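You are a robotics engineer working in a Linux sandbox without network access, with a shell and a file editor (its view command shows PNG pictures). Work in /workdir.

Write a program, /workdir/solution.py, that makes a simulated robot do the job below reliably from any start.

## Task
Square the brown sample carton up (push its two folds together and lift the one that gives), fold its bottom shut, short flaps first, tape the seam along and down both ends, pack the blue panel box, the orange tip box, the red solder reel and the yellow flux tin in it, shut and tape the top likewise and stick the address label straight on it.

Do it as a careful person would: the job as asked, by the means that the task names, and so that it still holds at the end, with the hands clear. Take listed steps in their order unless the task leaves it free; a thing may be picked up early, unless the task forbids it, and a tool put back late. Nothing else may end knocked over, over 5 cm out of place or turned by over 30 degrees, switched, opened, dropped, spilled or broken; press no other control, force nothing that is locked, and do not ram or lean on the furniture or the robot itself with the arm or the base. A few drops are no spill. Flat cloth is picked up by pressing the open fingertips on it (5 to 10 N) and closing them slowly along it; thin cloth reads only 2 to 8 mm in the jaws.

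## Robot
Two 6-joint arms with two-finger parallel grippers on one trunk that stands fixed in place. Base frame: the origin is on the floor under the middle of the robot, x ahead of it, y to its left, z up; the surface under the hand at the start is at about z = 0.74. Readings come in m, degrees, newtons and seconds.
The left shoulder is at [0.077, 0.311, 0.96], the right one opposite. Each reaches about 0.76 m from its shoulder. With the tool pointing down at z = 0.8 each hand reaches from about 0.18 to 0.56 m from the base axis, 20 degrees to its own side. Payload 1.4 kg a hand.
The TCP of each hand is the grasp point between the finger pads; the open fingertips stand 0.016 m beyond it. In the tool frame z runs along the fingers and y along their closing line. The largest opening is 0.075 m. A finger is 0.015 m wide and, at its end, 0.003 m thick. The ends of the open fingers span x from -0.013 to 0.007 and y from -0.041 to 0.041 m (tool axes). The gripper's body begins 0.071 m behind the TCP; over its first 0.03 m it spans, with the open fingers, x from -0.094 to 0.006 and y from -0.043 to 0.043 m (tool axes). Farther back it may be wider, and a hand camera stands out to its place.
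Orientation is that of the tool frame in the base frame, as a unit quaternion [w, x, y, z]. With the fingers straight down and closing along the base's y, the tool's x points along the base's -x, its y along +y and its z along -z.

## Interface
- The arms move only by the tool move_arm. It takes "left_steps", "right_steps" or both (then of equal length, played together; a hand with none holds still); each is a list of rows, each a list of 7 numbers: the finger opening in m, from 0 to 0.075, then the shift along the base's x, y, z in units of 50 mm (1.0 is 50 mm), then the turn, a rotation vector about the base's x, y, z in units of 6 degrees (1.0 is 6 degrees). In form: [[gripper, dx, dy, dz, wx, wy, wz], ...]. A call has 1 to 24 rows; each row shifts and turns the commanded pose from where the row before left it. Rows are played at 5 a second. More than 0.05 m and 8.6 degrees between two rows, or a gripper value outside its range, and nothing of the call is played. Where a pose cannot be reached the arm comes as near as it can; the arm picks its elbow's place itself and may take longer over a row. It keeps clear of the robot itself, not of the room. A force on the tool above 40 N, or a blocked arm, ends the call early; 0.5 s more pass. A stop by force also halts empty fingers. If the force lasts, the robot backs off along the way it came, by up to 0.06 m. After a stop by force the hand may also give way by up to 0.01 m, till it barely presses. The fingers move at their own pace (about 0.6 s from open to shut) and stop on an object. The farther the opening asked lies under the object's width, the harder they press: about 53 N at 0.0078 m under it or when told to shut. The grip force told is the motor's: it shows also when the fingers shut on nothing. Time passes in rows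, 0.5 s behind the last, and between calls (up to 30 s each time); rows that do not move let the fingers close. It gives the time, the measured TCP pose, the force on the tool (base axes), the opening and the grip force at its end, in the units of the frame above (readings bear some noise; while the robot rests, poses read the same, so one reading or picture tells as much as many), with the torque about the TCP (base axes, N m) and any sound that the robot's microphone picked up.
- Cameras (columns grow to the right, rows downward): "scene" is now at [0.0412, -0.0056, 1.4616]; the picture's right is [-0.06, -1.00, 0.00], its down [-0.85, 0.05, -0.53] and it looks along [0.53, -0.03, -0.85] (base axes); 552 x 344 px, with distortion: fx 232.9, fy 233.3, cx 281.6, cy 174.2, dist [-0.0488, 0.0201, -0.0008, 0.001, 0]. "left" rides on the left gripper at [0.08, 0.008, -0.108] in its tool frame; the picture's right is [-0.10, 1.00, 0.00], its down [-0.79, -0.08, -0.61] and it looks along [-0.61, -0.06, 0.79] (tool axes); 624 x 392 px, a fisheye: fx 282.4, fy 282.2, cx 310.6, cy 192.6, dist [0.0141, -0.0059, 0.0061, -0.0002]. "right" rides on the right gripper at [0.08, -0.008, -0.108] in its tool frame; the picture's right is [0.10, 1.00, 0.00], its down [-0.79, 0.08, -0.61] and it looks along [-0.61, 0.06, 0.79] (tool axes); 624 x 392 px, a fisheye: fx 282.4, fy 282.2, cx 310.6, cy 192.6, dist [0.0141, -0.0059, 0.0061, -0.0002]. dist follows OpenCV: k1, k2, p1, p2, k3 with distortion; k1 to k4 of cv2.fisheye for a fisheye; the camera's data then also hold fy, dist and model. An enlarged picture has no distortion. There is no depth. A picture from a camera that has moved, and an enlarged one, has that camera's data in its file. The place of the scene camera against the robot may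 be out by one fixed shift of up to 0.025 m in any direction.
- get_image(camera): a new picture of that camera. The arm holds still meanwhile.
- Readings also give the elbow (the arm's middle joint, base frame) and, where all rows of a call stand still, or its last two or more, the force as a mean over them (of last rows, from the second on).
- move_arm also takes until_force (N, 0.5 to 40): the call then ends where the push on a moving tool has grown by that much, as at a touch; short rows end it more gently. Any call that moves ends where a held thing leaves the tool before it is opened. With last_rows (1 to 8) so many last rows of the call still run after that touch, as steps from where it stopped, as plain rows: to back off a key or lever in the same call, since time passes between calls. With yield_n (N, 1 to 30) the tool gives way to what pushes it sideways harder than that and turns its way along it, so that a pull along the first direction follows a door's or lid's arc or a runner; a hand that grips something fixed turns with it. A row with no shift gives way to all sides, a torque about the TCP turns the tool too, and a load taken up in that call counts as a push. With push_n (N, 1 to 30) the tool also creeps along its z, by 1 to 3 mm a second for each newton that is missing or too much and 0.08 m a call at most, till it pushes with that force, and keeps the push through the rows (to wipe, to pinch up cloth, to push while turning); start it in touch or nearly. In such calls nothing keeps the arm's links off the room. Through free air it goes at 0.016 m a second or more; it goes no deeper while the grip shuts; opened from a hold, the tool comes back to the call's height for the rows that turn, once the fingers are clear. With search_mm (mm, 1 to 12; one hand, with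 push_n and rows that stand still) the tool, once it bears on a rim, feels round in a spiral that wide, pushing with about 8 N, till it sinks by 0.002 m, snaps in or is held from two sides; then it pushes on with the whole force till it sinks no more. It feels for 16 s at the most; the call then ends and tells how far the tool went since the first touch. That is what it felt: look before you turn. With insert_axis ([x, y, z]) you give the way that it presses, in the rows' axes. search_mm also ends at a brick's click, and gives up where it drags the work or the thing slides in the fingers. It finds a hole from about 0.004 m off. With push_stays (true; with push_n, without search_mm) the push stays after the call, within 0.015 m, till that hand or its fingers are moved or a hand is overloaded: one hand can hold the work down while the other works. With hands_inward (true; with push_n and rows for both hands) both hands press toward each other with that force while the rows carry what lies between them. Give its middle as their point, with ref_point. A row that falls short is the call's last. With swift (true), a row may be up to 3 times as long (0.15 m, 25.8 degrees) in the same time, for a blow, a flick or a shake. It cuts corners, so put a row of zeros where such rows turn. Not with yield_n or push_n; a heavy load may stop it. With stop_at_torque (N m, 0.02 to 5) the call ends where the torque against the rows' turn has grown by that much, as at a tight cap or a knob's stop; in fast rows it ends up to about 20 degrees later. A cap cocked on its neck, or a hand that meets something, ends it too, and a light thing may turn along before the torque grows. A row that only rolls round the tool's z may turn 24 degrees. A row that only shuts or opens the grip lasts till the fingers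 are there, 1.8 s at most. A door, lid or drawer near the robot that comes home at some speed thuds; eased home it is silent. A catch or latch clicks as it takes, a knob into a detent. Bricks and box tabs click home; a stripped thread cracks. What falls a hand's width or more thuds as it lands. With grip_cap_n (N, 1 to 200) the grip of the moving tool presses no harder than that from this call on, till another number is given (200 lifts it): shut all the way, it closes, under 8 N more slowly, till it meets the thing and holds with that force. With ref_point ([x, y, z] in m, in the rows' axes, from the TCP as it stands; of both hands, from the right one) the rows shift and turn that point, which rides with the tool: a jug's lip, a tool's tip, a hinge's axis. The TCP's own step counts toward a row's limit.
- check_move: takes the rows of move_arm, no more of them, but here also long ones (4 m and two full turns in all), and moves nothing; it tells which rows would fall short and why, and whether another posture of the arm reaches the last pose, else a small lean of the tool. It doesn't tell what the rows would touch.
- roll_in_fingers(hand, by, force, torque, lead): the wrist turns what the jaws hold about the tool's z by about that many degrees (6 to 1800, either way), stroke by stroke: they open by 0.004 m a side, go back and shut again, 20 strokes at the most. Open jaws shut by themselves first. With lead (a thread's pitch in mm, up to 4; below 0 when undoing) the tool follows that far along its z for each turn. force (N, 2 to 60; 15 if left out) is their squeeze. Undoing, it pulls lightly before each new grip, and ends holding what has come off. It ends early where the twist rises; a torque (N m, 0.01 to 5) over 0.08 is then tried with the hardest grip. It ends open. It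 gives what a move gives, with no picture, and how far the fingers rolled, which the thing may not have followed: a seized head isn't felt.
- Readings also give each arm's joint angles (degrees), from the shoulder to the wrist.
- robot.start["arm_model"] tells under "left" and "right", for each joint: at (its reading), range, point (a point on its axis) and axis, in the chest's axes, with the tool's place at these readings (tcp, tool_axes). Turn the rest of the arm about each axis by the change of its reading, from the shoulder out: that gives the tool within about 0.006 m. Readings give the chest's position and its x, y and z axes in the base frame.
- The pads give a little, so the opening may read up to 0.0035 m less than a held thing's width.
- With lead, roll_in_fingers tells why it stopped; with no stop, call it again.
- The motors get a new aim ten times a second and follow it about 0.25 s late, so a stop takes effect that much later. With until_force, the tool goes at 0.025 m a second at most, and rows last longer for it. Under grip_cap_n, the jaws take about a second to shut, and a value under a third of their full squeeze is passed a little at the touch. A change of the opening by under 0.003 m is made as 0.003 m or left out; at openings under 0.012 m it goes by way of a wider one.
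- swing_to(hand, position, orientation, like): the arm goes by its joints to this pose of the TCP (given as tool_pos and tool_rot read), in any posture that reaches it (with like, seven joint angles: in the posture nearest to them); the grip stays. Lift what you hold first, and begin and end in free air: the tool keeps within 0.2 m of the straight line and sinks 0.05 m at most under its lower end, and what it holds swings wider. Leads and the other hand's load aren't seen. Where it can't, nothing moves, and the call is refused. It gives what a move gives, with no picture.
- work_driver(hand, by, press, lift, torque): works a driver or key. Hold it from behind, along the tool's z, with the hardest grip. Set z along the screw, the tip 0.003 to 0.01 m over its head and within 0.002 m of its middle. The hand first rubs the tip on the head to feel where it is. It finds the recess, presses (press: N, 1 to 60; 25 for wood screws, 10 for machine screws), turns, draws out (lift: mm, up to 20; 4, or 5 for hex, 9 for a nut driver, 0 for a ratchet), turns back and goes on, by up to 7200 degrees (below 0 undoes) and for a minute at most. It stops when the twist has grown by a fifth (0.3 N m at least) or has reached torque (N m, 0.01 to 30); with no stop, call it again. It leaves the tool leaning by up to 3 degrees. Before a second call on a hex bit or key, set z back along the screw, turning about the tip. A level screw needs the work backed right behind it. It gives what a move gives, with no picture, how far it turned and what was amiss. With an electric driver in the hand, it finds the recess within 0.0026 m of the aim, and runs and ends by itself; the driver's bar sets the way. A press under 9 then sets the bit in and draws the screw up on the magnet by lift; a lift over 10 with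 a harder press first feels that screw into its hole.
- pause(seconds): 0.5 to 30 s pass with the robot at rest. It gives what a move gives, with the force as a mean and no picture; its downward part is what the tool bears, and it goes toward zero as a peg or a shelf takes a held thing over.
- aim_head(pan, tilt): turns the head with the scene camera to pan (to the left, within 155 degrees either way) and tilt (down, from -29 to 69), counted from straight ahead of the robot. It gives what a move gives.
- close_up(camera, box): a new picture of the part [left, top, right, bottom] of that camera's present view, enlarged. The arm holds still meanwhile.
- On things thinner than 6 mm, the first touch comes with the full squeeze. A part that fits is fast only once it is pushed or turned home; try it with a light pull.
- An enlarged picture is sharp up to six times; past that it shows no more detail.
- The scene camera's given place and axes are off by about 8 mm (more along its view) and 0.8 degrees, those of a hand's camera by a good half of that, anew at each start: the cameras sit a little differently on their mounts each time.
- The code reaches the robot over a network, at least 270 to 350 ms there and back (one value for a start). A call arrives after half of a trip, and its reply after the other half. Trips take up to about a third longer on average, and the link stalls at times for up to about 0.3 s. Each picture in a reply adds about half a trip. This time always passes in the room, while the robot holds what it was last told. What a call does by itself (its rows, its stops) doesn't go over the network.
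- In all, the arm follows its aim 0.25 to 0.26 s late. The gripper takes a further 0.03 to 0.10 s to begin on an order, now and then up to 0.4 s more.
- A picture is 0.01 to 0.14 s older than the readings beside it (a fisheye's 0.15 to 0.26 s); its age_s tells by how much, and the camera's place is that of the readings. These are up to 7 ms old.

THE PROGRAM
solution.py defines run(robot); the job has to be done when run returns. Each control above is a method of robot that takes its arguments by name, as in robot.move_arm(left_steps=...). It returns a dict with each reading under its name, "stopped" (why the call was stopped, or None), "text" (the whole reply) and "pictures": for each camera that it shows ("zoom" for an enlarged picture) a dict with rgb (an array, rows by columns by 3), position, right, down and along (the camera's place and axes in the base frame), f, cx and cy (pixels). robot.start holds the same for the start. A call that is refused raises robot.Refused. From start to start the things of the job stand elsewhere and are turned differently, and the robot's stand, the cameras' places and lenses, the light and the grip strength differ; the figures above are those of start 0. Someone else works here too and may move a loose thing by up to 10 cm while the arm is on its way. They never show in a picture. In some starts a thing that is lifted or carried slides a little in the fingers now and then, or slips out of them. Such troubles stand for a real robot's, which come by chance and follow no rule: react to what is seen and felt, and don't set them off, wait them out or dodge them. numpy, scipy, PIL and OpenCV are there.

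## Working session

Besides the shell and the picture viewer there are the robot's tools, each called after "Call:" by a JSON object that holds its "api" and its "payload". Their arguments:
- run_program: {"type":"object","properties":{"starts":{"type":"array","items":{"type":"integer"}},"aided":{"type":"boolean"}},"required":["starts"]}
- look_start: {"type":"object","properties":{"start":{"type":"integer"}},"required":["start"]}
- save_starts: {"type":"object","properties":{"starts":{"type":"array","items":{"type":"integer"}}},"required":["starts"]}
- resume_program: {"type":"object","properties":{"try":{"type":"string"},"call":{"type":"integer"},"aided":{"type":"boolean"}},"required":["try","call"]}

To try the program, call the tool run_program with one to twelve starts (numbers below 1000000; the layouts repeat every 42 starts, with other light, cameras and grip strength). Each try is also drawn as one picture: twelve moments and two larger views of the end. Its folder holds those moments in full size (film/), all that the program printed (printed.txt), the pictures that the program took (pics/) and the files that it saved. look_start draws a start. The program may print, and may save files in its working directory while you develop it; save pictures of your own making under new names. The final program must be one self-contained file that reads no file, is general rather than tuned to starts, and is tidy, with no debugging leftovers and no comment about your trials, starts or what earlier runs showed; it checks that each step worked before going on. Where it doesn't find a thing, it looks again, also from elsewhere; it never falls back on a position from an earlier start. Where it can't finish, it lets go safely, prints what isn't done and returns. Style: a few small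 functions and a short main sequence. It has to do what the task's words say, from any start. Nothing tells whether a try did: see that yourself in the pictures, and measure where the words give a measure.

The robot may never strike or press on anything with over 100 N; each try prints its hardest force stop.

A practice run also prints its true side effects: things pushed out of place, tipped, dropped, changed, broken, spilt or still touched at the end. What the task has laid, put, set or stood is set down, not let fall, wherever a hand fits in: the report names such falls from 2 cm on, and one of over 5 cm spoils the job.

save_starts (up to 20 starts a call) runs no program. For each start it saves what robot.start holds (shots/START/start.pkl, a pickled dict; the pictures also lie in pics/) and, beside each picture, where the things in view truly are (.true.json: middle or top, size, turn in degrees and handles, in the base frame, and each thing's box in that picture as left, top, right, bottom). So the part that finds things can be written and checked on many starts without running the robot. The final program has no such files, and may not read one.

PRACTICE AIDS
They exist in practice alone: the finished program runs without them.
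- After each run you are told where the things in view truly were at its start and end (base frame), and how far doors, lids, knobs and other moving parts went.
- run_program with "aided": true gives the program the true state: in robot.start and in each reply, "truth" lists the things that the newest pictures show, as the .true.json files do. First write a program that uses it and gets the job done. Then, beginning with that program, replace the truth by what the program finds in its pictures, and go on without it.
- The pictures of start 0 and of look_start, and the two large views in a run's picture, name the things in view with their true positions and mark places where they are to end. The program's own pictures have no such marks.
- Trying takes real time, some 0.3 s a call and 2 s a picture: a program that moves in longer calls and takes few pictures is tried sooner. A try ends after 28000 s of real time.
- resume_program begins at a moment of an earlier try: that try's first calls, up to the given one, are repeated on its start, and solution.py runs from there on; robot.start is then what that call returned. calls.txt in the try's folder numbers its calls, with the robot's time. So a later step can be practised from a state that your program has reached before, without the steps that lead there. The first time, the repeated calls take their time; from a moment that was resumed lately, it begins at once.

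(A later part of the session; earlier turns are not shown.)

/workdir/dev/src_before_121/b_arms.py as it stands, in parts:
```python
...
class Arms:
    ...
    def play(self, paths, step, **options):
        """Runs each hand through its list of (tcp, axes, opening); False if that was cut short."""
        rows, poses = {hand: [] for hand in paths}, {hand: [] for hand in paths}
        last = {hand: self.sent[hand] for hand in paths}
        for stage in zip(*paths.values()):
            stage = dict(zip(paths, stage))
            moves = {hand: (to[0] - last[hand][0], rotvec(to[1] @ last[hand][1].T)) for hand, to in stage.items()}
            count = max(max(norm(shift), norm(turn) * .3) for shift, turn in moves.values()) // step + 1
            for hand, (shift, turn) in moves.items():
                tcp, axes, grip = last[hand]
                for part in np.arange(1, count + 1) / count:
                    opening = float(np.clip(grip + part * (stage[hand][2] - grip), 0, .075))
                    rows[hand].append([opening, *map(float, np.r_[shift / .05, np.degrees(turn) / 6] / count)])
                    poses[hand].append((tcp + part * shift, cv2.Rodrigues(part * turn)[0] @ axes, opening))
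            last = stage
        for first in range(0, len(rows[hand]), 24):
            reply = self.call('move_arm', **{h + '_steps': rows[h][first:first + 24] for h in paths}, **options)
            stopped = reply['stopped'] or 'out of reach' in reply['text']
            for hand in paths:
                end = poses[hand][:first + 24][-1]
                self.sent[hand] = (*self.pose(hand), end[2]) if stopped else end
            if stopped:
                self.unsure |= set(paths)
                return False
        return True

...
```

Call:
{"api": "run_program", "payload": {"starts": [1,2,3,4,5,9,10,11,12,13], "aided": true}}

```text
start 1: the program ran to its end; ended at 1988 s after 964 calls; force stops 0; side effects: none; picture: runs/125_start1/film.png
truly, at the start (base frame, m): blue panel box middle [0.692, 0.183, 0.759], turned -10.0 degrees; brown sample carton inside top [0.463, 0.144, 0.818], turned -92.0 degrees; orange tip box middle [0.599, -0.431, 0.752], turned -138.0 degrees; red solder reel middle [0.619, 0.311, 0.756], turned 157.0 degrees; yellow flux tin middle [0.443, -0.392, 0.755], turned 170.0 degrees; address label middle [0.448, 0.335, 0.815], turned -90.0 degrees; brown sample carton back bottom flap middle [0.414, -0.005, 0.751], turned to 0.0 degrees (shut 90.0, open 0.0); brown sample carton back wall middle [0.501, -0.007, 0.751], turned to 178.0 degrees (shut 90.0, open 0.0); brown sample carton front bottom flap middle [0.419, 0.145, 0.742], turned to 0.0 degrees (shut 90.0, open 0.0); brown sample carton left bottom flap middle [0.424, 0.18, 0.748], turned to 0.0 degrees (shut 90.0, open 0.0); label feeder middle [0.481, 0.335, 0.777], turned -90.0 degrees; brown sample carton back top flap middle [0.587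, -0.01, 0.751], turned to 0.0 degrees (shut 90.0, open 0.0); red tape gun middle [0.519, -0.256, 0.769], turned 10.0 degrees; brown sample carton left wall middle [0.506, 0.178, 0.748], turned to 2.0 degrees (shut 90.0, open 0.0); brown sample carton front top flap middle [0.592, 0.14, 0.742], turned to 0.0 degrees (shut 90.0, open 0.0)
truly, at the end (base frame, m): brown sample carton middle [0.482, 0.032, 0.79], turned -43.0 degrees; blue panel box middle [0.4, -0.048, 0.764], turned 137.0 degrees; brown sample carton inside top [0.43, -0.024, 0.748], turned -43.0 degrees; orange tip box middle [0.47, -0.026, 0.759], turned 142.0 degrees; red solder reel middle [0.398, 0.039, 0.763], turned -124.0 degrees; yellow flux tin middle [0.458, -0.086, 0.762], turned 113.0 degrees; address label middle [0.413, -0.056, 0.84], turned -133.0 degrees; label feeder middle [0.481, 0.335, 0.777], turned -90.0 degrees; brown sample carton back wall middle [0.377, -0.081, 0.79], turned to 90.2 degrees (shut 90.0, open 0.0); red tape gun middle [0.52, -0.257, 0.769], turned 14.0 degrees; brown sample carton back top flap middle [0.403, -0.053, 0.838], turned to 90.1 degrees (shut 90.0, open 0.0); brown sample carton left wall middle [0.347, 0.051, 0.79], turned to 89.8 degrees (shut 90.0, open 0.0); brown sample carton left top flap middle [0.376, 0.026, 0.834], turned to 89.8 degrees (shut 90.0, open 0.0); brown sample carton right top flap middle [0.484, -0.075, 0.834], turned to 89.8 degrees (shut 90.0, open 0.0)
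truly, parts that move: brown sample carton back bottom flap turns from 90 (shut) to 0 (open) degrees: 0 at the start, -4 to 90.3 on the way, 90 at the end; brown sample carton back wall turns from 90 (shut) to 0 (open) degrees: 178 at the start, 45 to 178 on the way, 90.2 at the end; brown sample carton front bottom flap turns from 90 (shut) to 0 (open) degrees: 0 at the start, 0 to 90.3 on the way, 90 at the end; brown sample carton left bottom flap turns from 90 (shut) to 0 (open) degrees: 0 at the start, 0 to 136.8 on the way, 89.7 at the end; brown sample carton back top flap turns from 90 (shut) to 0 (open) degrees: 0 at the start, -4.2 to 90.3 on the way, 90.1 at the end; brown sample carton left wall turns from 90 (shut) to 0 (open) degrees: 2 at the start, 2 to 135 on the way, 89.8 at the end; brown sample carton front top flap turns from 90 (shut) to 0 (open) degrees: 0 at the start, -1 to 90.3 on the way, 90.1 at the end; brown sample carton right wall turns from 90 (shut) to 0 (open) degrees: 2 at the start, 2 to 135 on the way, 89.8 at the end

start 2: the program ran to its end; ended at 530 s after 271 calls; force stops 0; side effects: none; picture: runs/125_start2/film.png
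truly, at the start (base frame, m): blue panel box middle [0.688, 0.23, 0.759], turned 129.0 degrees; brown sample carton inside top [0.448, 0.078, 0.818], turned -108.0 degrees; orange tip box middle [0.605, -0.501, 0.752], turned 126.0 degrees; red solder reel middle [0.488, 0.402, 0.756], turned -18.0 degrees; yellow flux tin middle [0.416, -0.482, 0.755], turned -78.0 degrees; address label middle [0.445, 0.285, 0.815], turned -96.0 degrees; label feeder middle [0.477, 0.282, 0.777], turned -96.0 degrees; brown sample carton left bottom flap middle [0.42, 0.124, 0.748], turned to 0.0 degrees (shut 90.0, open 0.0); brown sample carton front bottom flap middle [0.406, 0.091, 0.742], turned to 0.0 degrees (shut 90.0, open 0.0); brown sample carton back bottom flap middle [0.36, -0.052, 0.751], turned to 0.0 degrees (shut 90.0, open 0.0); brown sample carton left wall middle [0.499, 0.099, 0.748], turned to 2.0 degrees (shut 90.0, open 0.0); brown sample carton back wall middle [0.443, -0.078, 0.751], turned to 178.0 degrees (shut 90.0, open 0.0); brown sample carton left top flap middle [0.577, 0.074, 0.748], turned to 0.0 degrees (shut 90.0, open 0.0); brown sample carton front top flap middle [0.57, 0.039, 0.742], turned to 0.0 degrees (shut 90.0, open 0.0); brown sample carton back top flap middle [0.525, -0.104, 0.751], turned to 0.0 degrees (shut 90.0, open 0.0); red tape gun middle [0.469, -0.306, 0.769], turned 10.0 degrees
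truly, at the end (base frame, m): brown sample carton middle [0.299, -0.176, 0.742], turned -7.0 degrees; blue panel box middle [0.688, 0.23, 0.759], turned 129.0 degrees; orange tip box middle [0.605, -0.501, 0.752], turned 126.0 degrees; red solder reel middle [0.488, 0.402, 0.756], turned -18.0 degrees; yellow flux tin middle [0.416, -0.482, 0.755], turned -78.0 degrees; address label middle [0.445, 0.285, 0.815], turned -96.0 degrees; brown sample carton back wall middle [0.344, -0.182, 0.888], turned to 107.8 degrees (shut 90.0, open 0.0); brown sample carton back top flap middle [0.355, -0.096, 0.889], turned to -0.9 degrees (shut 90.0, open 0.0); brown sample carton back bottom flap middle [0.334, -0.268, 0.89], turned to -3.0 degrees (shut 90.0, open 0.0); brown sample carton right top flap middle [0.444, -0.111, 0.814], turned to -1.4 degrees (shut 90.0, open 0.0); brown sample carton right bottom flap middle [0.412, -0.272, 0.818], turned to 17.2 degrees (shut 90.0, open 0.0); brown sample carton left wall middle [0.211, -0.165, 0.816], turned to 72.2 degrees (shut 90.0, open 0.0); brown sample carton front top flap middle [0.31, -0.091, 0.742], turned to 1.0 degrees (shut 90.0, open 0.0); brown sample carton left top flap middle [0.221, -0.084, 0.816], turned to 0.6 degrees (shut 90.0, open 0.0); label feeder middle [0.477, 0.282, 0.777], turned -96.0 degrees; brown sample carton left bottom flap middle [0.202, -0.247, 0.815], turned to 2.2 degrees (shut 90.0, open 0.0)
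truly, parts that move: brown sample carton left bottom flap turns from 90 (shut) to 0 (open) degrees: 0 at the start, -3.3 to 19.3 on the way, 2.2 at the end; brown sample carton front bottom flap turns from 90 (shut) to 0 (open) degrees: 0 at the start, -0.8 to 9.1 on the way, 1.2 at the end; brown sample carton back bottom flap turns from 90 (shut) to 0 (open) degrees: 0 at the start, -6.6 to 1.7 on the way, -3 at the end; brown sample carton left wall turns from 90 (shut) to 0 (open) degrees: 2 at the start, 2 to 135 on the way, 72.2 at the end; brown sample carton back wall turns from 90 (shut) to 0 (open) degrees: 178 at the start, 45 to 178 on the way, 107.8 at the end; brown sample carton left top flap turns from 90 (shut) to 0 (open) degrees: 0 at the start, 0 to 0.6 on the way, 0.6 at the end; brown sample carton front top flap turns from 90 (shut) to 0 (open) degrees: 0 at the start, -0.7 to 1.4 on the way, 1 at the end; brown sample carton back top flap turns from 90 (shut) to 0 (open) degrees: 0 at the start, -1.2 to 13.2 on the way, -0.9 at the end

start 3: the program ran to its end; ended at 1906 s after 976 calls; force stops 0; side effects: none; picture: runs/125_start3/film.png
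truly, at the start (base frame, m): blue panel box middle [0.69, 0.201, 0.759], turned 168.0 degrees; brown sample carton inside top [0.418, 0.1, 0.818], turned -90.0 degrees; orange tip box middle [0.687, -0.369, 0.752], turned -111.0 degrees; red solder reel middle [0.642, 0.086, 0.756], turned 136.0 degrees; yellow flux tin middle [0.596, -0.426, 0.755], turned 62.0 degrees; address label middle [0.398, 0.335, 0.815], turned -90.0 degrees; brown sample carton left bottom flap middle [0.378, 0.135, 0.748], turned to 0.0 degrees (shut 90.0, open 0.0); brown sample carton front bottom flap middle [0.374, 0.1, 0.742], turned to 0.0 degrees (shut 90.0, open 0.0); brown sample carton left wall middle [0.46, 0.135, 0.748], turned to 2.0 degrees (shut 90.0, open 0.0); label feeder middle [0.431, 0.335, 0.777], turned -90.0 degrees; red tape gun middle [0.469, -0.256, 0.769], turned 10.0 degrees; brown sample carton back bottom flap middle [0.374, -0.05, 0.751], turned to 0.0 degrees (shut 90.0, open 0.0); brown sample carton left top flap middle [0.542, 0.135, 0.748], turned to 0.0 degrees (shut 90.0, open 0.0); brown sample carton right bottom flap middle [0.378, -0.085, 0.744], turned to -0.0 degrees (shut 90.0, open 0.0); brown sample carton back wall middle [0.46, -0.05, 0.751], turned to 178.0 degrees (shut 90.0, open 0.0); brown sample carton front top flap middle [0.546, 0.1, 0.742], turned to 0.0 degrees (shut 90.0, open 0.0)
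truly, at the end (base frame, m): brown sample carton middle [0.451, 0.043, 0.79], turned -44.0 degrees; blue panel box middle [0.366, -0.029, 0.765], turned -32.0 degrees; brown sample carton inside top [0.398, -0.012, 0.748], turned -44.0 degrees; orange tip box middle [0.451, -0.017, 0.759], turned 137.0 degrees; red solder reel middle [0.37, 0.058, 0.763], turned -72.0 degrees; yellow flux tin middle [0.428, -0.089, 0.762], turned 31.0 degrees; address label middle [0.387, -0.044, 0.84], turned -134.0 degrees; label feeder middle [0.431, 0.335, 0.777], turned -90.0 degrees; red tape gun middle [0.464, -0.259, 0.769], turned 13.0 degrees; brown sample carton left wall middle [0.318, 0.066, 0.79], turned to 89.2 degrees (shut 90.0, open 0.0); brown sample carton back wall middle [0.345, -0.068, 0.79], turned to 90.8 degrees (shut 90.0, open 0.0); brown sample carton left top flap middle [0.346, 0.039, 0.834], turned to 89.7 degrees (shut 90.0, open 0.0); brown sample carton back top flap middle [0.372, -0.041, 0.838], turned to 90.0 degrees (shut 90.0, open 0.0); brown sample carton right top flap middle [0.451, -0.064, 0.834], turned to 89.7 degrees (shut 90.0, open 0.0); brown sample carton right wall middle [0.478, -0.091, 0.79], turned to 89.2 degrees (shut 90.0, open 0.0)
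truly, parts that move: brown sample carton left bottom flap turns from 90 (shut) to 0 (open) degrees: 0 at the start, 0 to 151.2 on the way, 89.7 at the end; brown sample carton front bottom flap turns from 90 (shut) to 0 (open) degrees: 0 at the start, 0 to 90.4 on the way, 90 at the end; brown sample carton left wall turns from 90 (shut) to 0 (open) degrees: 2 at the start, 2 to 135 on the way, 89.2 at the end; brown sample carton back bottom flap turns from 90 (shut) to 0 (open) degrees: 0 at the start, -1.7 to 90.4 on the way, 90 at the end; brown sample carton left top flap turns from 90 (shut) to 0 (open) degrees: 0 at the start, -75.3 to 128.3 on the way, 89.7 at the end; brown sample carton right bottom flap turns from 90 (shut) to 0 (open) degrees: -0 at the start, -0 to 141.8 on the way, 89.7 at the end; brown sample carton back wall turns from 90 (shut) to 0 (open) degrees: 178 at the start, 45 to 178 on the way, 90.8 at the end; brown sample carton front top flap turns from 90 (shut) to 0 (open) degrees: 0 at the start, -2.3 to 90.3 on the way, 89.9 at the end

start 4: the program ran to its end; ended at 1932 s after 974 calls; force stops 0; side effects: none; picture: runs/125_start4/film.png
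truly, at the start (base frame, m): brown sample carton middle [0.51, 0.05, 0.742], turned -90.0 degrees; blue panel box middle [0.633, 0.26, 0.759], turned -102.0 degrees; brown sample carton inside top [0.468, 0.05, 0.818], turned -90.0 degrees; orange tip box middle [0.666, -0.494, 0.752], turned 159.0 degrees; red solder reel middle [0.644, 0.4, 0.756], turned 17.0 degrees; yellow flux tin middle [0.73, -0.236, 0.755], turned 110.0 degrees; address label middle [0.448, 0.285, 0.815], turned -90.0 degrees; red tape gun middle [0.519, -0.306, 0.769], turned 10.0 degrees; label feeder middle [0.481, 0.285, 0.777], turned -90.0 degrees; brown sample carton right bottom flap middle [0.428, -0.135, 0.744], turned to -0.0 degrees (shut 90.0, open 0.0); brown sample carton back bottom flap middle [0.424, -0.1, 0.751], turned to 0.0 degrees (shut 90.0, open 0.0)
truly, at the end (base frame, m): brown sample carton middle [0.486, 0.034, 0.79], turned -43.0 degrees; blue panel box middle [0.396, -0.041, 0.765], turned -32.0 degrees; brown sample carton inside top [0.433, -0.022, 0.748], turned -43.0 degrees; orange tip box middle [0.489, 0.006, 0.758], turned 136.0 degrees; red solder reel middle [0.414, 0.063, 0.763], turned 164.0 degrees; yellow flux tin middle [0.496, -0.055, 0.762], turned 62.0 degrees; address label middle [0.419, -0.058, 0.84], turned -134.0 degrees; label feeder middle [0.481, 0.285, 0.777], turned -90.0 degrees; red tape gun middle [0.519, -0.31, 0.769], turned 12.0 degrees; brown sample carton back wall middle [0.381, -0.079, 0.79], turned to 90.5 degrees (shut 90.0, open 0.0); brown sample carton back top flap middle [0.407, -0.051, 0.838], turned to 90.0 degrees (shut 90.0, open 0.0); brown sample carton left wall middle [0.352, 0.054, 0.79], turned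 to 89.5 degrees (shut 90.0, open 0.0); brown sample carton left top flap middle [0.38, 0.028, 0.834], turned to 89.7 degrees (shut 90.0, open 0.0); brown sample carton right top flap middle [0.487, -0.073, 0.834], turned to 89.7 degrees (shut 90.0, open 0.0)
truly, parts that move: brown sample carton right bottom flap turns from 90 (shut) to 0 (open) degrees: -0 at the start, -0 to 153.8 on the way, 89.7 at the end; brown sample carton back bottom flap turns from 90 (shut) to 0 (open) degrees: 0 at the start, -4.1 to 90.3 on the way, 90 at the end; brown sample carton left bottom flap turns from 90 (shut) to 0 (open) degrees: 0 at the start, 0 to 141.9 on the way, 89.7 at the end; brown sample carton back wall turns from 90 (shut) to 0 (open) degrees: 178 at the start, 45 to 178 on the way, 90.5 at the end; brown sample carton right wall turns from 90 (shut) to 0 (open) degrees: 2 at the start, 2 to 135 on the way, 89.5 at the end; brown sample carton back top flap turns from 90 (shut) to 0 (open) degrees: 0 at the start, -1.5 to 90.3 on the way, 90 at the end; brown sample carton front bottom flap turns from 90 (shut) to 0 (open) degrees: 0 at the start, 0 to 90.3 on the way, 90 at the end; brown sample carton front top flap turns from 90 (shut) to 0 (open) degrees: 0 at the start, -0.6 to 90.3 on the way, 90 at the end

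start 5: the program ran to its end; ended at 2127 s after 1088 calls; force stops 0; side effects: none; picture: runs/125_start5/film.png
truly, at the start (base frame, m): brown sample carton middle [0.47, 0.089, 0.742], turned -92.0 degrees; blue panel box middle [0.661, 0.413, 0.759], turned 131.0 degrees; brown sample carton inside top [0.428, 0.09, 0.818], turned -92.0 degrees; orange tip box middle [0.612, -0.452, 0.752], turned 57.0 degrees; red solder reel middle [0.686, 0.068, 0.756], turned -16.0 degrees; yellow flux tin middle [0.412, -0.435, 0.755], turned 71.0 degrees; address label middle [0.48, 0.309, 0.815], turned -92.0 degrees; red tape gun middle [0.469, -0.256, 0.769], turned 10.0 degrees; label feeder middle [0.513, 0.308, 0.777], turned -92.0 degrees
truly, at the end (base frame, m): brown sample carton middle [0.438, 0.03, 0.79], turned -43.0 degrees; blue panel box middle [0.363, -0.056, 0.764], turned -42.0 degrees; orange tip box middle [0.417, -0.025, 0.758], turned -38.0 degrees; red solder reel middle [0.359, 0.034, 0.763], turned 148.0 degrees; address label middle [0.376, -0.056, 0.841], turned -132.0 degrees; label feeder middle [0.513, 0.308, 0.777], turned -92.0 degrees; red tape gun middle [0.465, -0.255, 0.769], turned 14.0 degrees; brown sample carton back wall middle [0.334, -0.083, 0.79], turned to 90.4 degrees (shut 90.0, open 0.0); brown sample carton back top flap middle [0.36, -0.055, 0.838], turned to 89.7 degrees (shut 90.0, open 0.0); brown sample carton right top flap middle [0.439, -0.077, 0.834], turned to 89.7 degrees (shut 90.0, open 0.0); brown sample carton left wall middle [0.304, 0.049, 0.79], turned to 89.6 degrees (shut 90.0, open 0.0); brown sample carton right wall middle [0.467, -0.103, 0.79], turned to 89.6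 degrees (shut 90.0, open 0.0); brown sample carton left top flap middle [0.332, 0.024, 0.834], turned to 89.7 degrees (shut 90.0, open 0.0); brown sample carton back bottom flap middle [0.36, -0.055, 0.742], turned to 90.0 degrees (shut 90.0, open 0.0); brown sample carton right bottom flap middle [0.439, -0.077, 0.745], turned to 89.7 degrees (shut 90.0, open 0.0)
truly, parts that move: brown sample carton left bottom flap turns from 90 (shut) to 0 (open) degrees: 0 at the start, 0 to 153.7 on the way, 89.7 at the end; brown sample carton front bottom flap turns from 90 (shut) to 0 (open) degrees: 0 at the start, 0 to 90.4 on the way, 90 at the end; brown sample carton left wall turns from 90 (shut) to 0 (open) degrees: 2 at the start, 2 to 135 on the way, 89.6 at the end; brown sample carton right bottom flap turns from 90 (shut) to 0 (open) degrees: -0 at the start, -0 to 156.3 on the way, 89.7 at the end; brown sample carton back bottom flap turns from 90 (shut) to 0 (open) degrees: 0 at the start, -6.2 to 90.5 on the way, 90 at the end; brown sample carton right wall turns from 90 (shut) to 0 (open) degrees: 2 at the start, 2 to 135 on the way, 89.6 at the end; brown sample carton back wall turns from 90 (shut) to 0 (open) degrees: 178 at the start, 45 to 178 on the way, 90.4 at the end; brown sample carton back top flap turns from 90 (shut) to 0 (open) degrees: 0 at the start, -4.7 to 90.3 on the way, 89.7 at the end

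start 9: the program ran to its end; ended at 1846 s after 961 calls; force stops 0; side effects: none; picture: runs/125_start9/film.png
truly, at the start (base frame, m): blue panel box middle [0.586, 0.061, 0.759], turned -110.0 degrees; brown sample carton inside top [0.368, 0.05, 0.818], turned -90.0 degrees; orange tip box middle [0.47, -0.479, 0.752], turned -31.0 degrees; red solder reel middle [0.484, 0.419, 0.756], turned 13.0 degrees; yellow flux tin middle [0.362, -0.455, 0.755], turned -89.0 degrees; address label middle [0.348, 0.285, 0.815], turned -90.0 degrees; brown sample carton left bottom flap middle [0.328, 0.085, 0.748], turned to 0.0 degrees (shut 90.0, open 0.0); brown sample carton front bottom flap middle [0.324, 0.05, 0.742], turned to 0.0 degrees (shut 90.0, open 0.0); red tape gun middle [0.419, -0.306, 0.769], turned 10.0 degrees; brown sample carton left wall middle [0.41, 0.085, 0.748], turned to 2.0 degrees (shut 90.0, open 0.0); label feeder middle [0.381, 0.285, 0.777], turned -90.0 degrees; brown sample carton back bottom flap middle [0.324, -0.1, 0.751], turned to 0.0 degrees (shut 90.0, open 0.0); brown sample carton left top flap middle [0.492, 0.085, 0.748], turned to 0.0 degrees (shut 90.0, open 0.0); brown sample carton front top flap middle [0.496, 0.05, 0.742], turned to 0.0 degrees (shut 90.0, open 0.0); brown sample carton back wall middle [0.41, -0.1, 0.751], turned to 178.0 degrees (shut 90.0, open 0.0); brown sample carton right bottom flap middle [0.328, -0.135, 0.744], turned to -0.0 degrees (shut 90.0, open 0.0)
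truly, at the end (base frame, m): brown sample carton middle [0.449, 0.041, 0.79], turned -44.0 degrees; blue panel box middle [0.371, -0.032, 0.764], turned -45.0 degrees; brown sample carton inside top [0.395, -0.014, 0.748], turned -44.0 degrees; orange tip box middle [0.44, -0.016, 0.759], turned -41.0 degrees; red solder reel middle [0.365, 0.053, 0.763], turned 131.0 degrees; yellow flux tin middle [0.428, -0.08, 0.762], turned -110.0 degrees; address label middle [0.38, -0.045, 0.84], turned -135.0 degrees; label feeder middle [0.381, 0.285, 0.777], turned -90.0 degrees; red tape gun middle [0.418, -0.306, 0.769], turned 12.0 degrees; brown sample carton left wall middle [0.315, 0.064, 0.79], turned to 90.0 degrees (shut 90.0, open 0.0); brown sample carton back wall middle [0.342, -0.069, 0.79], turned to 90.0 degrees (shut 90.0, open 0.0); brown sample carton left top flap middle [0.342, 0.037, 0.834], turned to 89.9 degrees (shut 90.0, open 0.0); brown sample carton back top flap middle [0.368, -0.042, 0.838], turned to 90.2 degrees (shut 90.0, open 0.0); brown sample carton right top flap middle [0.448, -0.065, 0.834], turned to 89.9 degrees (shut 90.0, open 0.0); brown sample carton right wall middle [0.476, -0.092, 0.79], turned to 90.0 degrees (shut 90.0, open 0.0)
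truly, parts that move: brown sample carton left bottom flap turns from 90 (shut) to 0 (open) degrees: 0 at the start, 0 to 149.5 on the way, 89.7 at the end; brown sample carton front bottom flap turns from 90 (shut) to 0 (open) degrees: 0 at the start, 0 to 90.3 on the way, 90 at the end; brown sample carton left wall turns from 90 (shut) to 0 (open) degrees: 2 at the start, 2 to 135 on the way, 90 at the end; brown sample carton back bottom flap turns from 90 (shut) to 0 (open) degrees: 0 at the start, -2.2 to 90.3 on the way, 90 at the end; brown sample carton left top flap turns from 90 (shut) to 0 (open) degrees: 0 at the start, -76.7 to 134.9 on the way, 89.9 at the end; brown sample carton front top flap turns from 90 (shut) to 0 (open) degrees: 0 at the start, -0.9 to 90.3 on the way, 90 at the end; brown sample carton back wall turns from 90 (shut) to 0 (open) degrees: 178 at the start, 45 to 178 on the way, 90 at the end; brown sample carton right bottom flap turns from 90 (shut) to 0 (open) degrees: -0 at the start, -0 to 147.5 on the way, 89.7 at the end

start 10: the program ran to its end; ended at 380 s after 187 calls; force stops 0; side effects: none; picture: runs/125_start10/film.png
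truly, at the start (base frame, m): blue panel box middle [0.637, -0.011, 0.759], turned -9.0 degrees; brown sample carton inside top [0.418, 0.05, 0.818], turned -90.0 degrees; orange tip box middle [0.6, -0.459, 0.752], turned 32.0 degrees; red solder reel middle [0.662, 0.078, 0.756], turned 157.0 degrees; yellow flux tin middle [0.689, -0.205, 0.755], turned -70.0 degrees; address label middle [0.398, 0.285, 0.815], turned -90.0 degrees; label feeder middle [0.431, 0.285, 0.777], turned -90.0 degrees; brown sample carton left bottom flap middle [0.378, 0.085, 0.748], turned to 0.0 degrees (shut 90.0, open 0.0); brown sample carton left wall middle [0.46, 0.085, 0.748], turned to 2.0 degrees (shut 90.0, open 0.0); brown sample carton front bottom flap middle [0.374, 0.05, 0.742], turned to 0.0 degrees (shut 90.0, open 0.0); brown sample carton left top flap middle [0.542, 0.085, 0.748], turned to 0.0 degrees (shut 90.0, open 0.0); brown sample carton front top flap middle [0.546, 0.05, 0.742], turned to 0.0 degrees (shut 90.0, open 0.0); red tape gun middle [0.469, -0.306, 0.769], turned 10.0 degrees; brown sample carton back bottom flap middle [0.374, -0.1, 0.751], turned to 0.0 degrees (shut 90.0, open 0.0); brown sample carton back wall middle [0.46, -0.1, 0.751], turned to 178.0 degrees (shut 90.0, open 0.0); brown sample carton right bottom flap middle [0.378, -0.135, 0.744], turned to -0.0 degrees (shut 90.0, open 0.0)
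truly, at the end (base frame, m): brown sample carton middle [0.52, -0.032, 0.742], turned -91.0 degrees; blue panel box middle [0.658, 0.224, 0.759], turned 12.0 degrees; orange tip box middle [0.6, -0.459, 0.752], turned 32.0 degrees; red solder reel middle [0.67, 0.08, 0.756], turned 155.0 degrees; yellow flux tin middle [0.689, -0.205, 0.755], turned -70.0 degrees; address label middle [0.398, 0.285, 0.815], turned -90.0 degrees; brown sample carton back bottom flap middle [0.432, -0.103, 0.876], turned to 1.6 degrees (shut 90.0, open 0.0); brown sample carton left bottom flap middle [0.439, 0.045, 0.81], turned to 0.4 degrees (shut 90.0, open 0.0); brown sample carton back wall middle [0.519, -0.105, 0.877], turned to 119.1 degrees (shut 90.0, open 0.0); brown sample carton left wall middle [0.521, 0.043, 0.81], turned to 60.9 degrees (shut 90.0, open 0.0); brown sample carton front bottom flap middle [0.434, -0.03, 0.743], turned to 1.2 degrees (shut 90.0, open 0.0); brown sample carton back top flap middle [0.605, -0.106, 0.877], turned to 0.0 degrees (shut 90.0, open 0.0); brown sample carton right bottom flap middle [0.435, -0.179, 0.808], turned to -1.4 degrees (shut 90.0, open 0.0); brown sample carton left top flap middle [0.604, 0.042, 0.81], turned to 0.0 degrees (shut 90.0, open 0.0); brown sample carton right wall middle [0.517, -0.18, 0.808], turned to 60.9 degrees (shut 90.0, open 0.0); red tape gun middle [0.32, -0.472, 0.769], turned 52.0 degrees
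truly, parts that move: brown sample carton left bottom flap turns from 90 (shut) to 0 (open) degrees: 0 at the start, 0 to 0.5 on the way, 0.4 at the end; brown sample carton left wall turns from 90 (shut) to 0 (open) degrees: 2 at the start, 2 to 135 on the way, 60.9 at the end; brown sample carton front bottom flap turns from 90 (shut) to 0 (open) degrees: 0 at the start, 0 to 3.4 on the way, 1.2 at the end; brown sample carton left top flap turns from 90 (shut) to 0 (open) degrees: 0 at the start, 0 to 0 on the way, 0 at the end; brown sample carton front top flap turns from 90 (shut) to 0 (open) degrees: 0 at the start, 0 to 0 on the way, 0 at the end; brown sample carton back bottom flap turns from 90 (shut) to 0 (open) degrees: 0 at the start, 0 to 12.7 on the way, 1.6 at the end; brown sample carton back wall turns from 90 (shut) to 0 (open) degrees: 178 at the start, 45 to 178 on the way, 119.1 at the end; brown sample carton right bottom flap turns from 90 (shut) to 0 (open) degrees: -0 at the start, -2 to -0 on the way, -1.4 at the end

start 11: the program ran to its end; ended at 1850 s after 942 calls; force stops 2, the hardest at 40 N; side effects: none; picture: runs/125_start11/film.png
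truly, at the start (base frame, m): brown sample carton middle [0.51, 0.05, 0.742], turned -90.0 degrees; blue panel box middle [0.46, 0.398, 0.759], turned -22.0 degrees; brown sample carton inside top [0.468, 0.05, 0.818], turned -90.0 degrees; orange tip box middle [0.644, -0.521, 0.752], turned -128.0 degrees; red solder reel middle [0.599, 0.251, 0.756], turned 158.0 degrees; yellow flux tin middle [0.516, -0.478, 0.755], turned 15.0 degrees; address label middle [0.448, 0.285, 0.815], turned -90.0 degrees; brown sample carton back bottom flap middle [0.424, -0.1, 0.751], turned to 0.0 degrees (shut 90.0, open 0.0); brown sample carton back wall middle [0.51, -0.1, 0.751], turned to 178.0 degrees (shut 90.0, open 0.0); brown sample carton front bottom flap middle [0.424, 0.05, 0.742], turned to 0.0 degrees (shut 90.0, open 0.0); brown sample carton left bottom flap middle [0.428, 0.085, 0.748], turned to 0.0 degrees (shut 90.0, open 0.0); brown sample carton left wall middle [0.51, 0.085, 0.748], turned to 2.0 degrees (shut 90.0, open 0.0); brown sample carton back top flap middle [0.596, -0.1, 0.751], turned to 0.0 degrees (shut 90.0, open 0.0); red tape gun middle [0.519, -0.306, 0.769], turned 10.0 degrees; label feeder middle [0.481, 0.285, 0.777], turned -90.0 degrees; brown sample carton front top flap middle [0.596, 0.05, 0.742], turned to 0.0 degrees (shut 90.0, open 0.0)
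truly, at the end (base frame, m): brown sample carton middle [0.484, 0.035, 0.79], turned -42.0 degrees; blue panel box middle [0.416, -0.044, 0.766], turned 142.0 degrees; brown sample carton inside top [0.433, -0.023, 0.748], turned -42.0 degrees; orange tip box middle [0.483, -0.019, 0.759], turned 136.0 degrees; red solder reel middle [0.405, 0.042, 0.763], turned -64.0 degrees; yellow flux tin middle [0.473, -0.089, 0.762], turned -7.0 degrees; address label middle [0.404, -0.038, 0.84], turned -132.0 degrees; label feeder middle [0.481, 0.285, 0.777], turned -91.0 degrees; red tape gun middle [0.51, -0.306, 0.769], turned 10.0 degrees; brown sample carton back wall middle [0.383, -0.081, 0.79], turned to 90.6 degrees (shut 90.0, open 0.0); brown sample carton left wall middle [0.35, 0.051, 0.79], turned to 89.4 degrees (shut 90.0, open 0.0); brown sample carton back top flap middle [0.408, -0.053, 0.838], turned to 90.1 degrees (shut 90.0, open 0.0); brown sample carton left top flap middle [0.379, 0.026, 0.834], turned to 89.8 degrees (shut 90.0, open 0.0); brown sample carton right top flap middle [0.489, -0.073, 0.834], turned to 89.8 degrees (shut 90.0, open 0.0)
truly, parts that move: brown sample carton back bottom flap turns from 90 (shut) to 0 (open) degrees: 0 at the start, -2.3 to 90.3 on the way, 90 at the end; brown sample carton back wall turns from 90 (shut) to 0 (open) degrees: 178 at the start, 45 to 178 on the way, 90.6 at the end; brown sample carton front bottom flap turns from 90 (shut) to 0 (open) degrees: 0 at the start, 0 to 90.4 on the way, 90 at the end; brown sample carton left bottom flap turns from 90 (shut) to 0 (open) degrees: 0 at the start, 0 to 153.5 on the way, 89.7 at the end; brown sample carton left wall turns from 90 (shut) to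 0 (open) degrees: 2 at the start, 2 to 135 on the way, 89.4 at the end; brown sample carton back top flap turns from 90 (shut) to 0 (open) degrees: 0 at the start, -1.5 to 90.3 on the way, 90.1 at the end; brown sample carton front top flap turns from 90 (shut) to 0 (open) degrees: 0 at the start, -0.4 to 90.3 on the way, 90.1 at the end; brown sample carton right bottom flap turns from 90 (shut) to 0 (open) degrees: -0 at the start, -0 to 147.6 on the way, 89.7 at the end

start 12: the program ran to its end; ended at 903 s after 465 calls; force stops 1, the hardest at 40 N; side effects: none; picture: runs/125_start12/film.png
truly, at the start (base frame, m): brown sample carton middle [0.431, 0.034, 0.742], turned -100.0 degrees; blue panel box middle [0.435, 0.209, 0.759], turned 14.0 degrees; brown sample carton inside top [0.389, 0.041, 0.818], turned -100.0 degrees; orange tip box middle [0.538, -0.502, 0.752], turned -149.0 degrees; red solder reel middle [0.443, 0.361, 0.756], turned 28.0 degrees; yellow flux tin middle [0.625, -0.233, 0.755], turned -123.0 degrees; address label middle [0.238, 0.247, 0.815], turned -80.0 degrees; red tape gun middle [0.369, -0.306, 0.769], turned 10.0 degrees; label feeder middle [0.271, 0.253, 0.777], turned -80.0 degrees; brown sample carton right bottom flap middle [0.318, -0.134, 0.744], turned to -0.0 degrees (shut 90.0, open 0.0); brown sample carton right wall middle [0.4, -0.148, 0.744], turned to 2.0 degrees (shut 90.0, open 0.0); brown sample carton back bottom flap middle [0.32, -0.099, 0.751], turned to 0.0 degrees (shut 90.0, open 0.0); brown sample carton back wall middle [0.405, -0.114, 0.751], turned to 178.0 degrees (shut 90.0, open 0.0); brown sample carton back top flap middle [0.491, -0.128, 0.751],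 turned to 0.0 degrees (shut 90.0, open 0.0)
truly, at the end (base frame, m): brown sample carton middle [0.326, -0.073, 0.864], turned -42.0 degrees; blue panel box middle [0.433, 0.23, 0.759], turned -1.0 degrees; brown sample carton inside top [0.377, -0.016, 0.906], turned -42.0 degrees; orange tip box middle [0.538, -0.502, 0.752], turned -149.0 degrees; red solder reel middle [0.443, 0.361, 0.756], turned 28.0 degrees; yellow flux tin middle [0.625, -0.233, 0.755], turned -123.0 degrees; address label middle [0.238, 0.247, 0.815], turned -80.0 degrees; red tape gun middle [0.417, -0.464, 0.769], turned 106.0 degrees; label feeder middle [0.271, 0.253, 0.777], turned -80.0 degrees; brown sample carton left wall middle [0.297, 0.057, 0.864], turned to 87.4 degrees (shut 90.0, open 0.0); brown sample carton left bottom flap middle [0.324, 0.031, 0.902], turned to 98.8 degrees (shut 90.0, open 0.0); brown sample carton left top flap middle [0.297, 0.056, 0.782], turned to 1.3 degrees (shut 90.0, open 0.0); brown sample carton back bottom flap middle [0.413, 0.015, 0.935], turned to 53.2 degrees (shut 90.0, open 0.0); brown sample carton back wall middle [0.433, 0.037, 0.864], turned to 92.6 degrees (shut 90.0, open 0.0); brown sample carton front top flap middle [0.327, -0.072, 0.778], turned to 0.9 degrees (shut 90.0, open 0.0)
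truly, parts that move: brown sample carton right bottom flap turns from 90 (shut) to 0 (open) degrees: -0 at the start, -0 to 151.1 on the way, 91.8 at the end; brown sample carton right wall turns from 90 (shut) to 0 (open) degrees: 2 at the start, 2 to 135 on the way, 87.4 at the end; brown sample carton back bottom flap turns from 90 (shut) to 0 (open) degrees: 0 at the start, -2.4 to 90.4 on the way, 53.2 at the end; brown sample carton back wall turns from 90 (shut) to 0 (open) degrees: 178 at the start, 45 to 178 on the way, 92.6 at the end; brown sample carton back top flap turns from 90 (shut) to 0 (open) degrees: 0 at the start, -0.5 to 1.1 on the way, -0.4 at the end; brown sample carton left bottom flap turns from 90 (shut) to 0 (open) degrees: 0 at the start, -0.2 to 162.7 on the way, 98.8 at the end; brown sample carton front top flap turns from 90 (shut) to 0 (open) degrees: 0 at the start, -2.8 to 1.5 on the way, 0.9 at the end; brown sample carton left top flap turns from 90 (shut) to 0 (open) degrees: 0 at the start, 0 to 1.5 on the way, 1.3 at the end

start 13: the program ran to its end; ended at 1859 s after 927 calls; force stops 0; side effects: none; picture: runs/125_start13/film.png
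truly, at the start (base frame, m): brown sample carton middle [0.44, 0.001, 0.742], turned -7.0 degrees; blue panel box middle [0.506, 0.24, 0.759], turned -164.0 degrees; brown sample carton inside top [0.435, -0.041, 0.818], turned -7.0 degrees; orange tip box middle [0.449, -0.481, 0.752], turned -138.0 degrees; red solder reel middle [0.318, 0.333, 0.756], turned 10.0 degrees; yellow flux tin middle [0.699, -0.32, 0.755], turned -163.0 degrees; address label middle [0.401, 0.372, 0.815], turned -94.0 degrees; brown sample carton left top flap middle [0.416, 0.087, 0.748], turned to 0.0 degrees (shut 90.0, open 0.0); brown sample carton left wall middle [0.406, 0.005, 0.748], turned to 2.0 degrees (shut 90.0, open 0.0); brown sample carton front top flap middle [0.451, 0.086, 0.742], turned to 0.0 degrees (shut 90.0, open 0.0); brown sample carton left bottom flap middle [0.395, -0.077, 0.748], turned to 0.0 degrees (shut 90.0, open 0.0); brown sample carton front bottom flap middle [0.43, -0.085, 0.742], turned to 0.1 degrees (shut 90.0, open 0.0); red tape gun middle [0.419, -0.256, 0.769], turned 10.0 degrees; label feeder middle [0.434, 0.369, 0.777], turned -94.0 degrees; brown sample carton back top flap middle [0.6, 0.068, 0.751], turned to 0.0 degrees (shut 90.0, open 0.0); brown sample carton back wall middle [0.589, -0.018, 0.751], turned to 178.0 degrees (shut 90.0, open 0.0)
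truly, at the end (base frame, m): brown sample carton middle [0.447, 0.042, 0.79], turned -44.0 degrees; blue panel box middle [0.367, -0.033, 0.765], turned -45.0 degrees; brown sample carton inside top [0.394, -0.013, 0.748], turned -44.0 degrees; orange tip box middle [0.448, -0.015, 0.759], turned 131.0 degrees; red solder reel middle [0.367, 0.049, 0.763], turned 85.0 degrees; yellow flux tin middle [0.425, -0.08, 0.762], turned 150.0 degrees; address label middle [0.377, -0.038, 0.84], turned -128.0 degrees; label feeder middle [0.434, 0.37, 0.777], turned -95.0 degrees; red tape gun middle [0.424, -0.255, 0.769], turned 9.0 degrees; brown sample carton back wall middle [0.341, -0.07, 0.79], turned to 90.4 degrees (shut 90.0, open 0.0); brown sample carton left wall middle [0.313, 0.063, 0.79], turned to 89.6 degrees (shut 90.0, open 0.0); brown sample carton back top flap middle [0.368, -0.042, 0.838], turned to 90.2 degrees (shut 90.0, open 0.0); brown sample carton left top flap middle [0.341, 0.037, 0.834], turned to 89.9 degrees (shut 90.0, open 0.0); brown sample carton right top flap middle [0.447, -0.064, 0.834], turned to 89.9 degrees (shut 90.0, open 0.0); brown sample carton right wall middle [0.475, -0.091, 0.79], turned to 89.6 degrees (shut 90.0, open 0.0)
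truly, parts that move: brown sample carton left top flap turns from 90 (shut) to 0 (open) degrees: 0 at the start, -76.9 to 133.5 on the way, 89.9 at the end; brown sample carton left wall turns from 90 (shut) to 0 (open) degrees: 2 at the start, 2 to 135 on the way, 89.6 at the end; brown sample carton front top flap turns from 90 (shut) to 0 (open) degrees: 0 at the start, -1.5 to 90.3 on the way, 90 at the end; brown sample carton left bottom flap turns from 90 (shut) to 0 (open) degrees: 0 at the start, 0 to 153.1 on the way, 89.7 at the end; brown sample carton front bottom flap turns from 90 (shut) to 0 (open) degrees: 0.1 at the start, 0 to 90.4 on the way, 90 at the end; brown sample carton back top flap turns from 90 (shut) to 0 (open) degrees: 0 at the start, -1.1 to 90.3 on the way, 90.2 at the end; brown sample carton back wall turns from 90 (shut) to 0 (open) degrees: 178 at the start, 45 to 178 on the way, 90.4 at the end; brown sample carton back bottom flap turns from 90 (shut) to 0 (open) degrees: 0 at the start, -3.3 to 90.4 on the way, 90 at the end
```

```bash
cd /workdir && ls runs | tail -10
```

```text
125_start1
125_start10
125_start11
125_start12
125_start13
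125_start2
125_start3
125_start4
125_start5
125_start9
```

```bash
cd /workdir && dev/sum 125_start2 14 8; dev/sum 125_start10 14 8; dev/sum 125_start12 14 8; for s in 1 3 4 5 9 11 13; do echo "--- $s"; grep -E '^  ! |PRINT|label skew|Trouble|taped False|in carton.*False' runs/125_start$s/log.txt | grep -v -E "heard: (snap|rip|snap, rip)'\]" | cut -c1-130 | sed -E 's/ +/ /g; s/move_arm //' | head -12; done
```

```text
runs/125_start2: survey:37 aside:57 square:112 stand:128 short:162 
 ! 186 ['stopped in row 3 (right hand): the arm was blocked (hand on something outside)']
#212 t=421 find carton (0.306,-0.072,-3,-18) m0.03 err 24,48,0 tilt 0 bbf=-3 bw=108 rbf=17 rw=71
#215 t=426 find carton (0.295,-0.071,-3,-18) m0.08 err 13,49,0 tilt 0 bbf=-3 bw=108 rbf=17
#218 t=428 find carton (0.294,-0.071,-3,-18) m0.08 err 12,49,0 tilt 0 bbf=-3 bw=108 rbf=17
#228 t=445 find carton (0.297,-0.102,-3,-17) m0.02 err 3,15,1 tilt 0 bbf=-3 bw=108 lw=71 rbf=17 rw=71
#232 t=456 find carton (0.290,-0.104,-5,-18) m0.07 err 23,53,0 tilt 0 bbf=-3 bw=108 rbf=17
#243 t=474 find carton (0.300,-0.131,-12,-17) m0.05 err -2,16,1 tilt 0 bbf=-2 bw=106 lw=73 rbf=17 rw=73
#246 t=483 find carton (0.290,-0.131,-12,-18) m0.07 err 18,53,0 tilt 0 bbf=-2 bw=106 lbf=2 rbf=17
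#257 t=502 find carton (0.299,-0.135,-12,-18) m0.06 err -14,18,2 tilt 0 bbf=-3 bw=107 lw=72 rbf=17 rw=72
#260 t=510 find carton (0.298,-0.135,-14,-17) m0.08 err 18,53,0 tilt 0 bbf=-3 bw=107 lbf=2 rbf=17
#271 t=530 find carton (0.302,-0.152,-3,-22) m0.07 err -20,27,4 tilt 0 bbf=-3 bw=107 lw=72 rbf=17 rw=72
 fold(bench, 0, plan)
 bring(bench, yaw, .018 if bench.spots[CARTON].bend > -15 else .08)
<run_path>.Trouble: the carton does not come to its place
real 583 sim 530 calls 271
runs/125_start10: survey:32 aside:78 square:127 
#132 t=272 find carton (0.442,-0.133,-85,111) m0.01 err 17,-48,0 tilt 0 bw=87 lw=93 rw=93
#134 t=274 find carton (0.443,-0.136,-84,112) m0.00 err 18,-51,1 tilt 0 bw=87 lw=93 rw=93
#143 t=289 find carton (0.483,-0.034,-89,65) m0.01 err 0,-3,0 tilt 0 bw=119 lw=60 rw=60
#149 t=307 find carton (0.481,-0.034,-88,65) m0.02 err -2,-3,0 tilt 0 bw=119 lw=60 rw=60
#157 t=319 find carton (0.497,-0.034,-91,65) m0.02 err 1,-3,0 tilt 0 bw=119 lw=60 rw=60
#163 t=336 find carton (0.496,-0.034,-91,65) m0.01 err 0,-3,0 tilt 0 bw=119 lw=60 rw=60
#172 t=349 find carton (0.511,-0.033,-94,64) m0.01 err 2,-3,0 tilt 0 bw=119 lw=60 rw=60
#178 t=367 find carton (0.511,-0.033,-93,64) m0.01 err 2,-3,0 tilt 0 bw=119 lw=60 rw=60
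#187 t=380 find carton (0.521,-0.034,-92,64) m0.01 err 1,-2,0 tilt 0 bw=119 lw=60 rw=60
<run_path>.Trouble: the carton cannot be stood up
real 402 sim 380 calls 187
runs/125_start12: survey:32 aside:53 square:186 stand:209 short:344 long:395 
 ! 461 ['stopped in row 1 (right hand): the force on the tool passed its limit at 40 N']
 if lay_strip(bench) and taped(bench):
 handle seen -8
#422 t=849 find gun (0.282,-0.485,61,0) m0.02 err -2,9,0
#424 t=851 find gun (0.282,-0.485,61,0) m0.01 err -2,9,0
 handle seen -6
#437 t=867 find gun (0.330,-0.482,79,0) m0.02 err -1,8,0
#439 t=869 find gun (0.330,-0.482,79,0) m0.01 err -1,8,0
 handle seen 1
#452 t=885 find gun (0.374,-0.473,93,0) m0.02 err -2,7,0
#454 t=888 find gun (0.374,-0.472,93,0) m0.02 err -2,8,0
 handle seen 3
 if lay_strip(bench) and taped(bench):
 take_gun(bench, TO_TAPE)
<run_path>.Trouble: the tape gun cannot be gripped
real 948 sim 903 calls 465
--- 1
 ! 872 ['heard: rip, snap']
 label skew in hand (np.float64(0.0), np.int64(-4)) [0.402, -0.051, 0.916] 3.0 30
 label skew 0.0 true [ 9 -35 100] 0.0
--- 3
 label skew in hand (np.float64(1.3), np.int64(-9)) [0.372, -0.041, 0.909] 1.0 31
 label skew 0.9875 true [ 14 -30 100] 0.0
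--- 4
 ! 360 ['heard: rip, rip']
 ! 881 ['heard: rip, snap']
 label skew in hand (np.float64(0.8), np.int64(-6)) [0.405, -0.052, 0.92] 3.0 29
 label skew 0.0 true [ 14 -36 100] -1.0
--- 5
 ! 596 ['left hand out of reach: row 2 (row 2: the arm is stretched; short by 0.009 m and 1.0 degrees)']
 ! 626 ['stopped in row 6 (right hand): the held thing left the tool']
 in carton yellow False [387 -16 15] yaw -20 tilt 0
 label skew in hand (np.float64(1.9), np.int64(3)) [0.369, -0.048, 0.907] 3.0 31
 label skew 1.6324 true [ 13 -28 101] 1.0
--- 9
 label skew in hand (np.float64(0.8), np.int64(-7)) [0.369, -0.042, 0.911] 2.0 31
 label skew 0.0 true [ 10 -33 100] -1.0
--- 11
 ! 543 ['stopped in row 16 (right hand): the force on the tool passed its limit at 40 N']
 ! 872 ['stopped in row 5 (left hand): the force on the tool passed its limit at 40 N']
 label skew in hand (np.float64(2.7), np.int64(2)) [0.401, -0.031, 0.912] 5.0 23
 ! 901 ["left hand out of reach: row 1 (row 1: the arm can't take that pose from this posture; short by 0.0 m and 4.0 de
 label skew 0.6531 true [-12 -31 100] 0.0
--- 13
 label skew in hand (np.float64(-3.3), np.int64(-1)) [0.369, -0.035, 0.902] 0.0 32
 label skew 5.7875 true [ 4 -29 100] 6.0
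```

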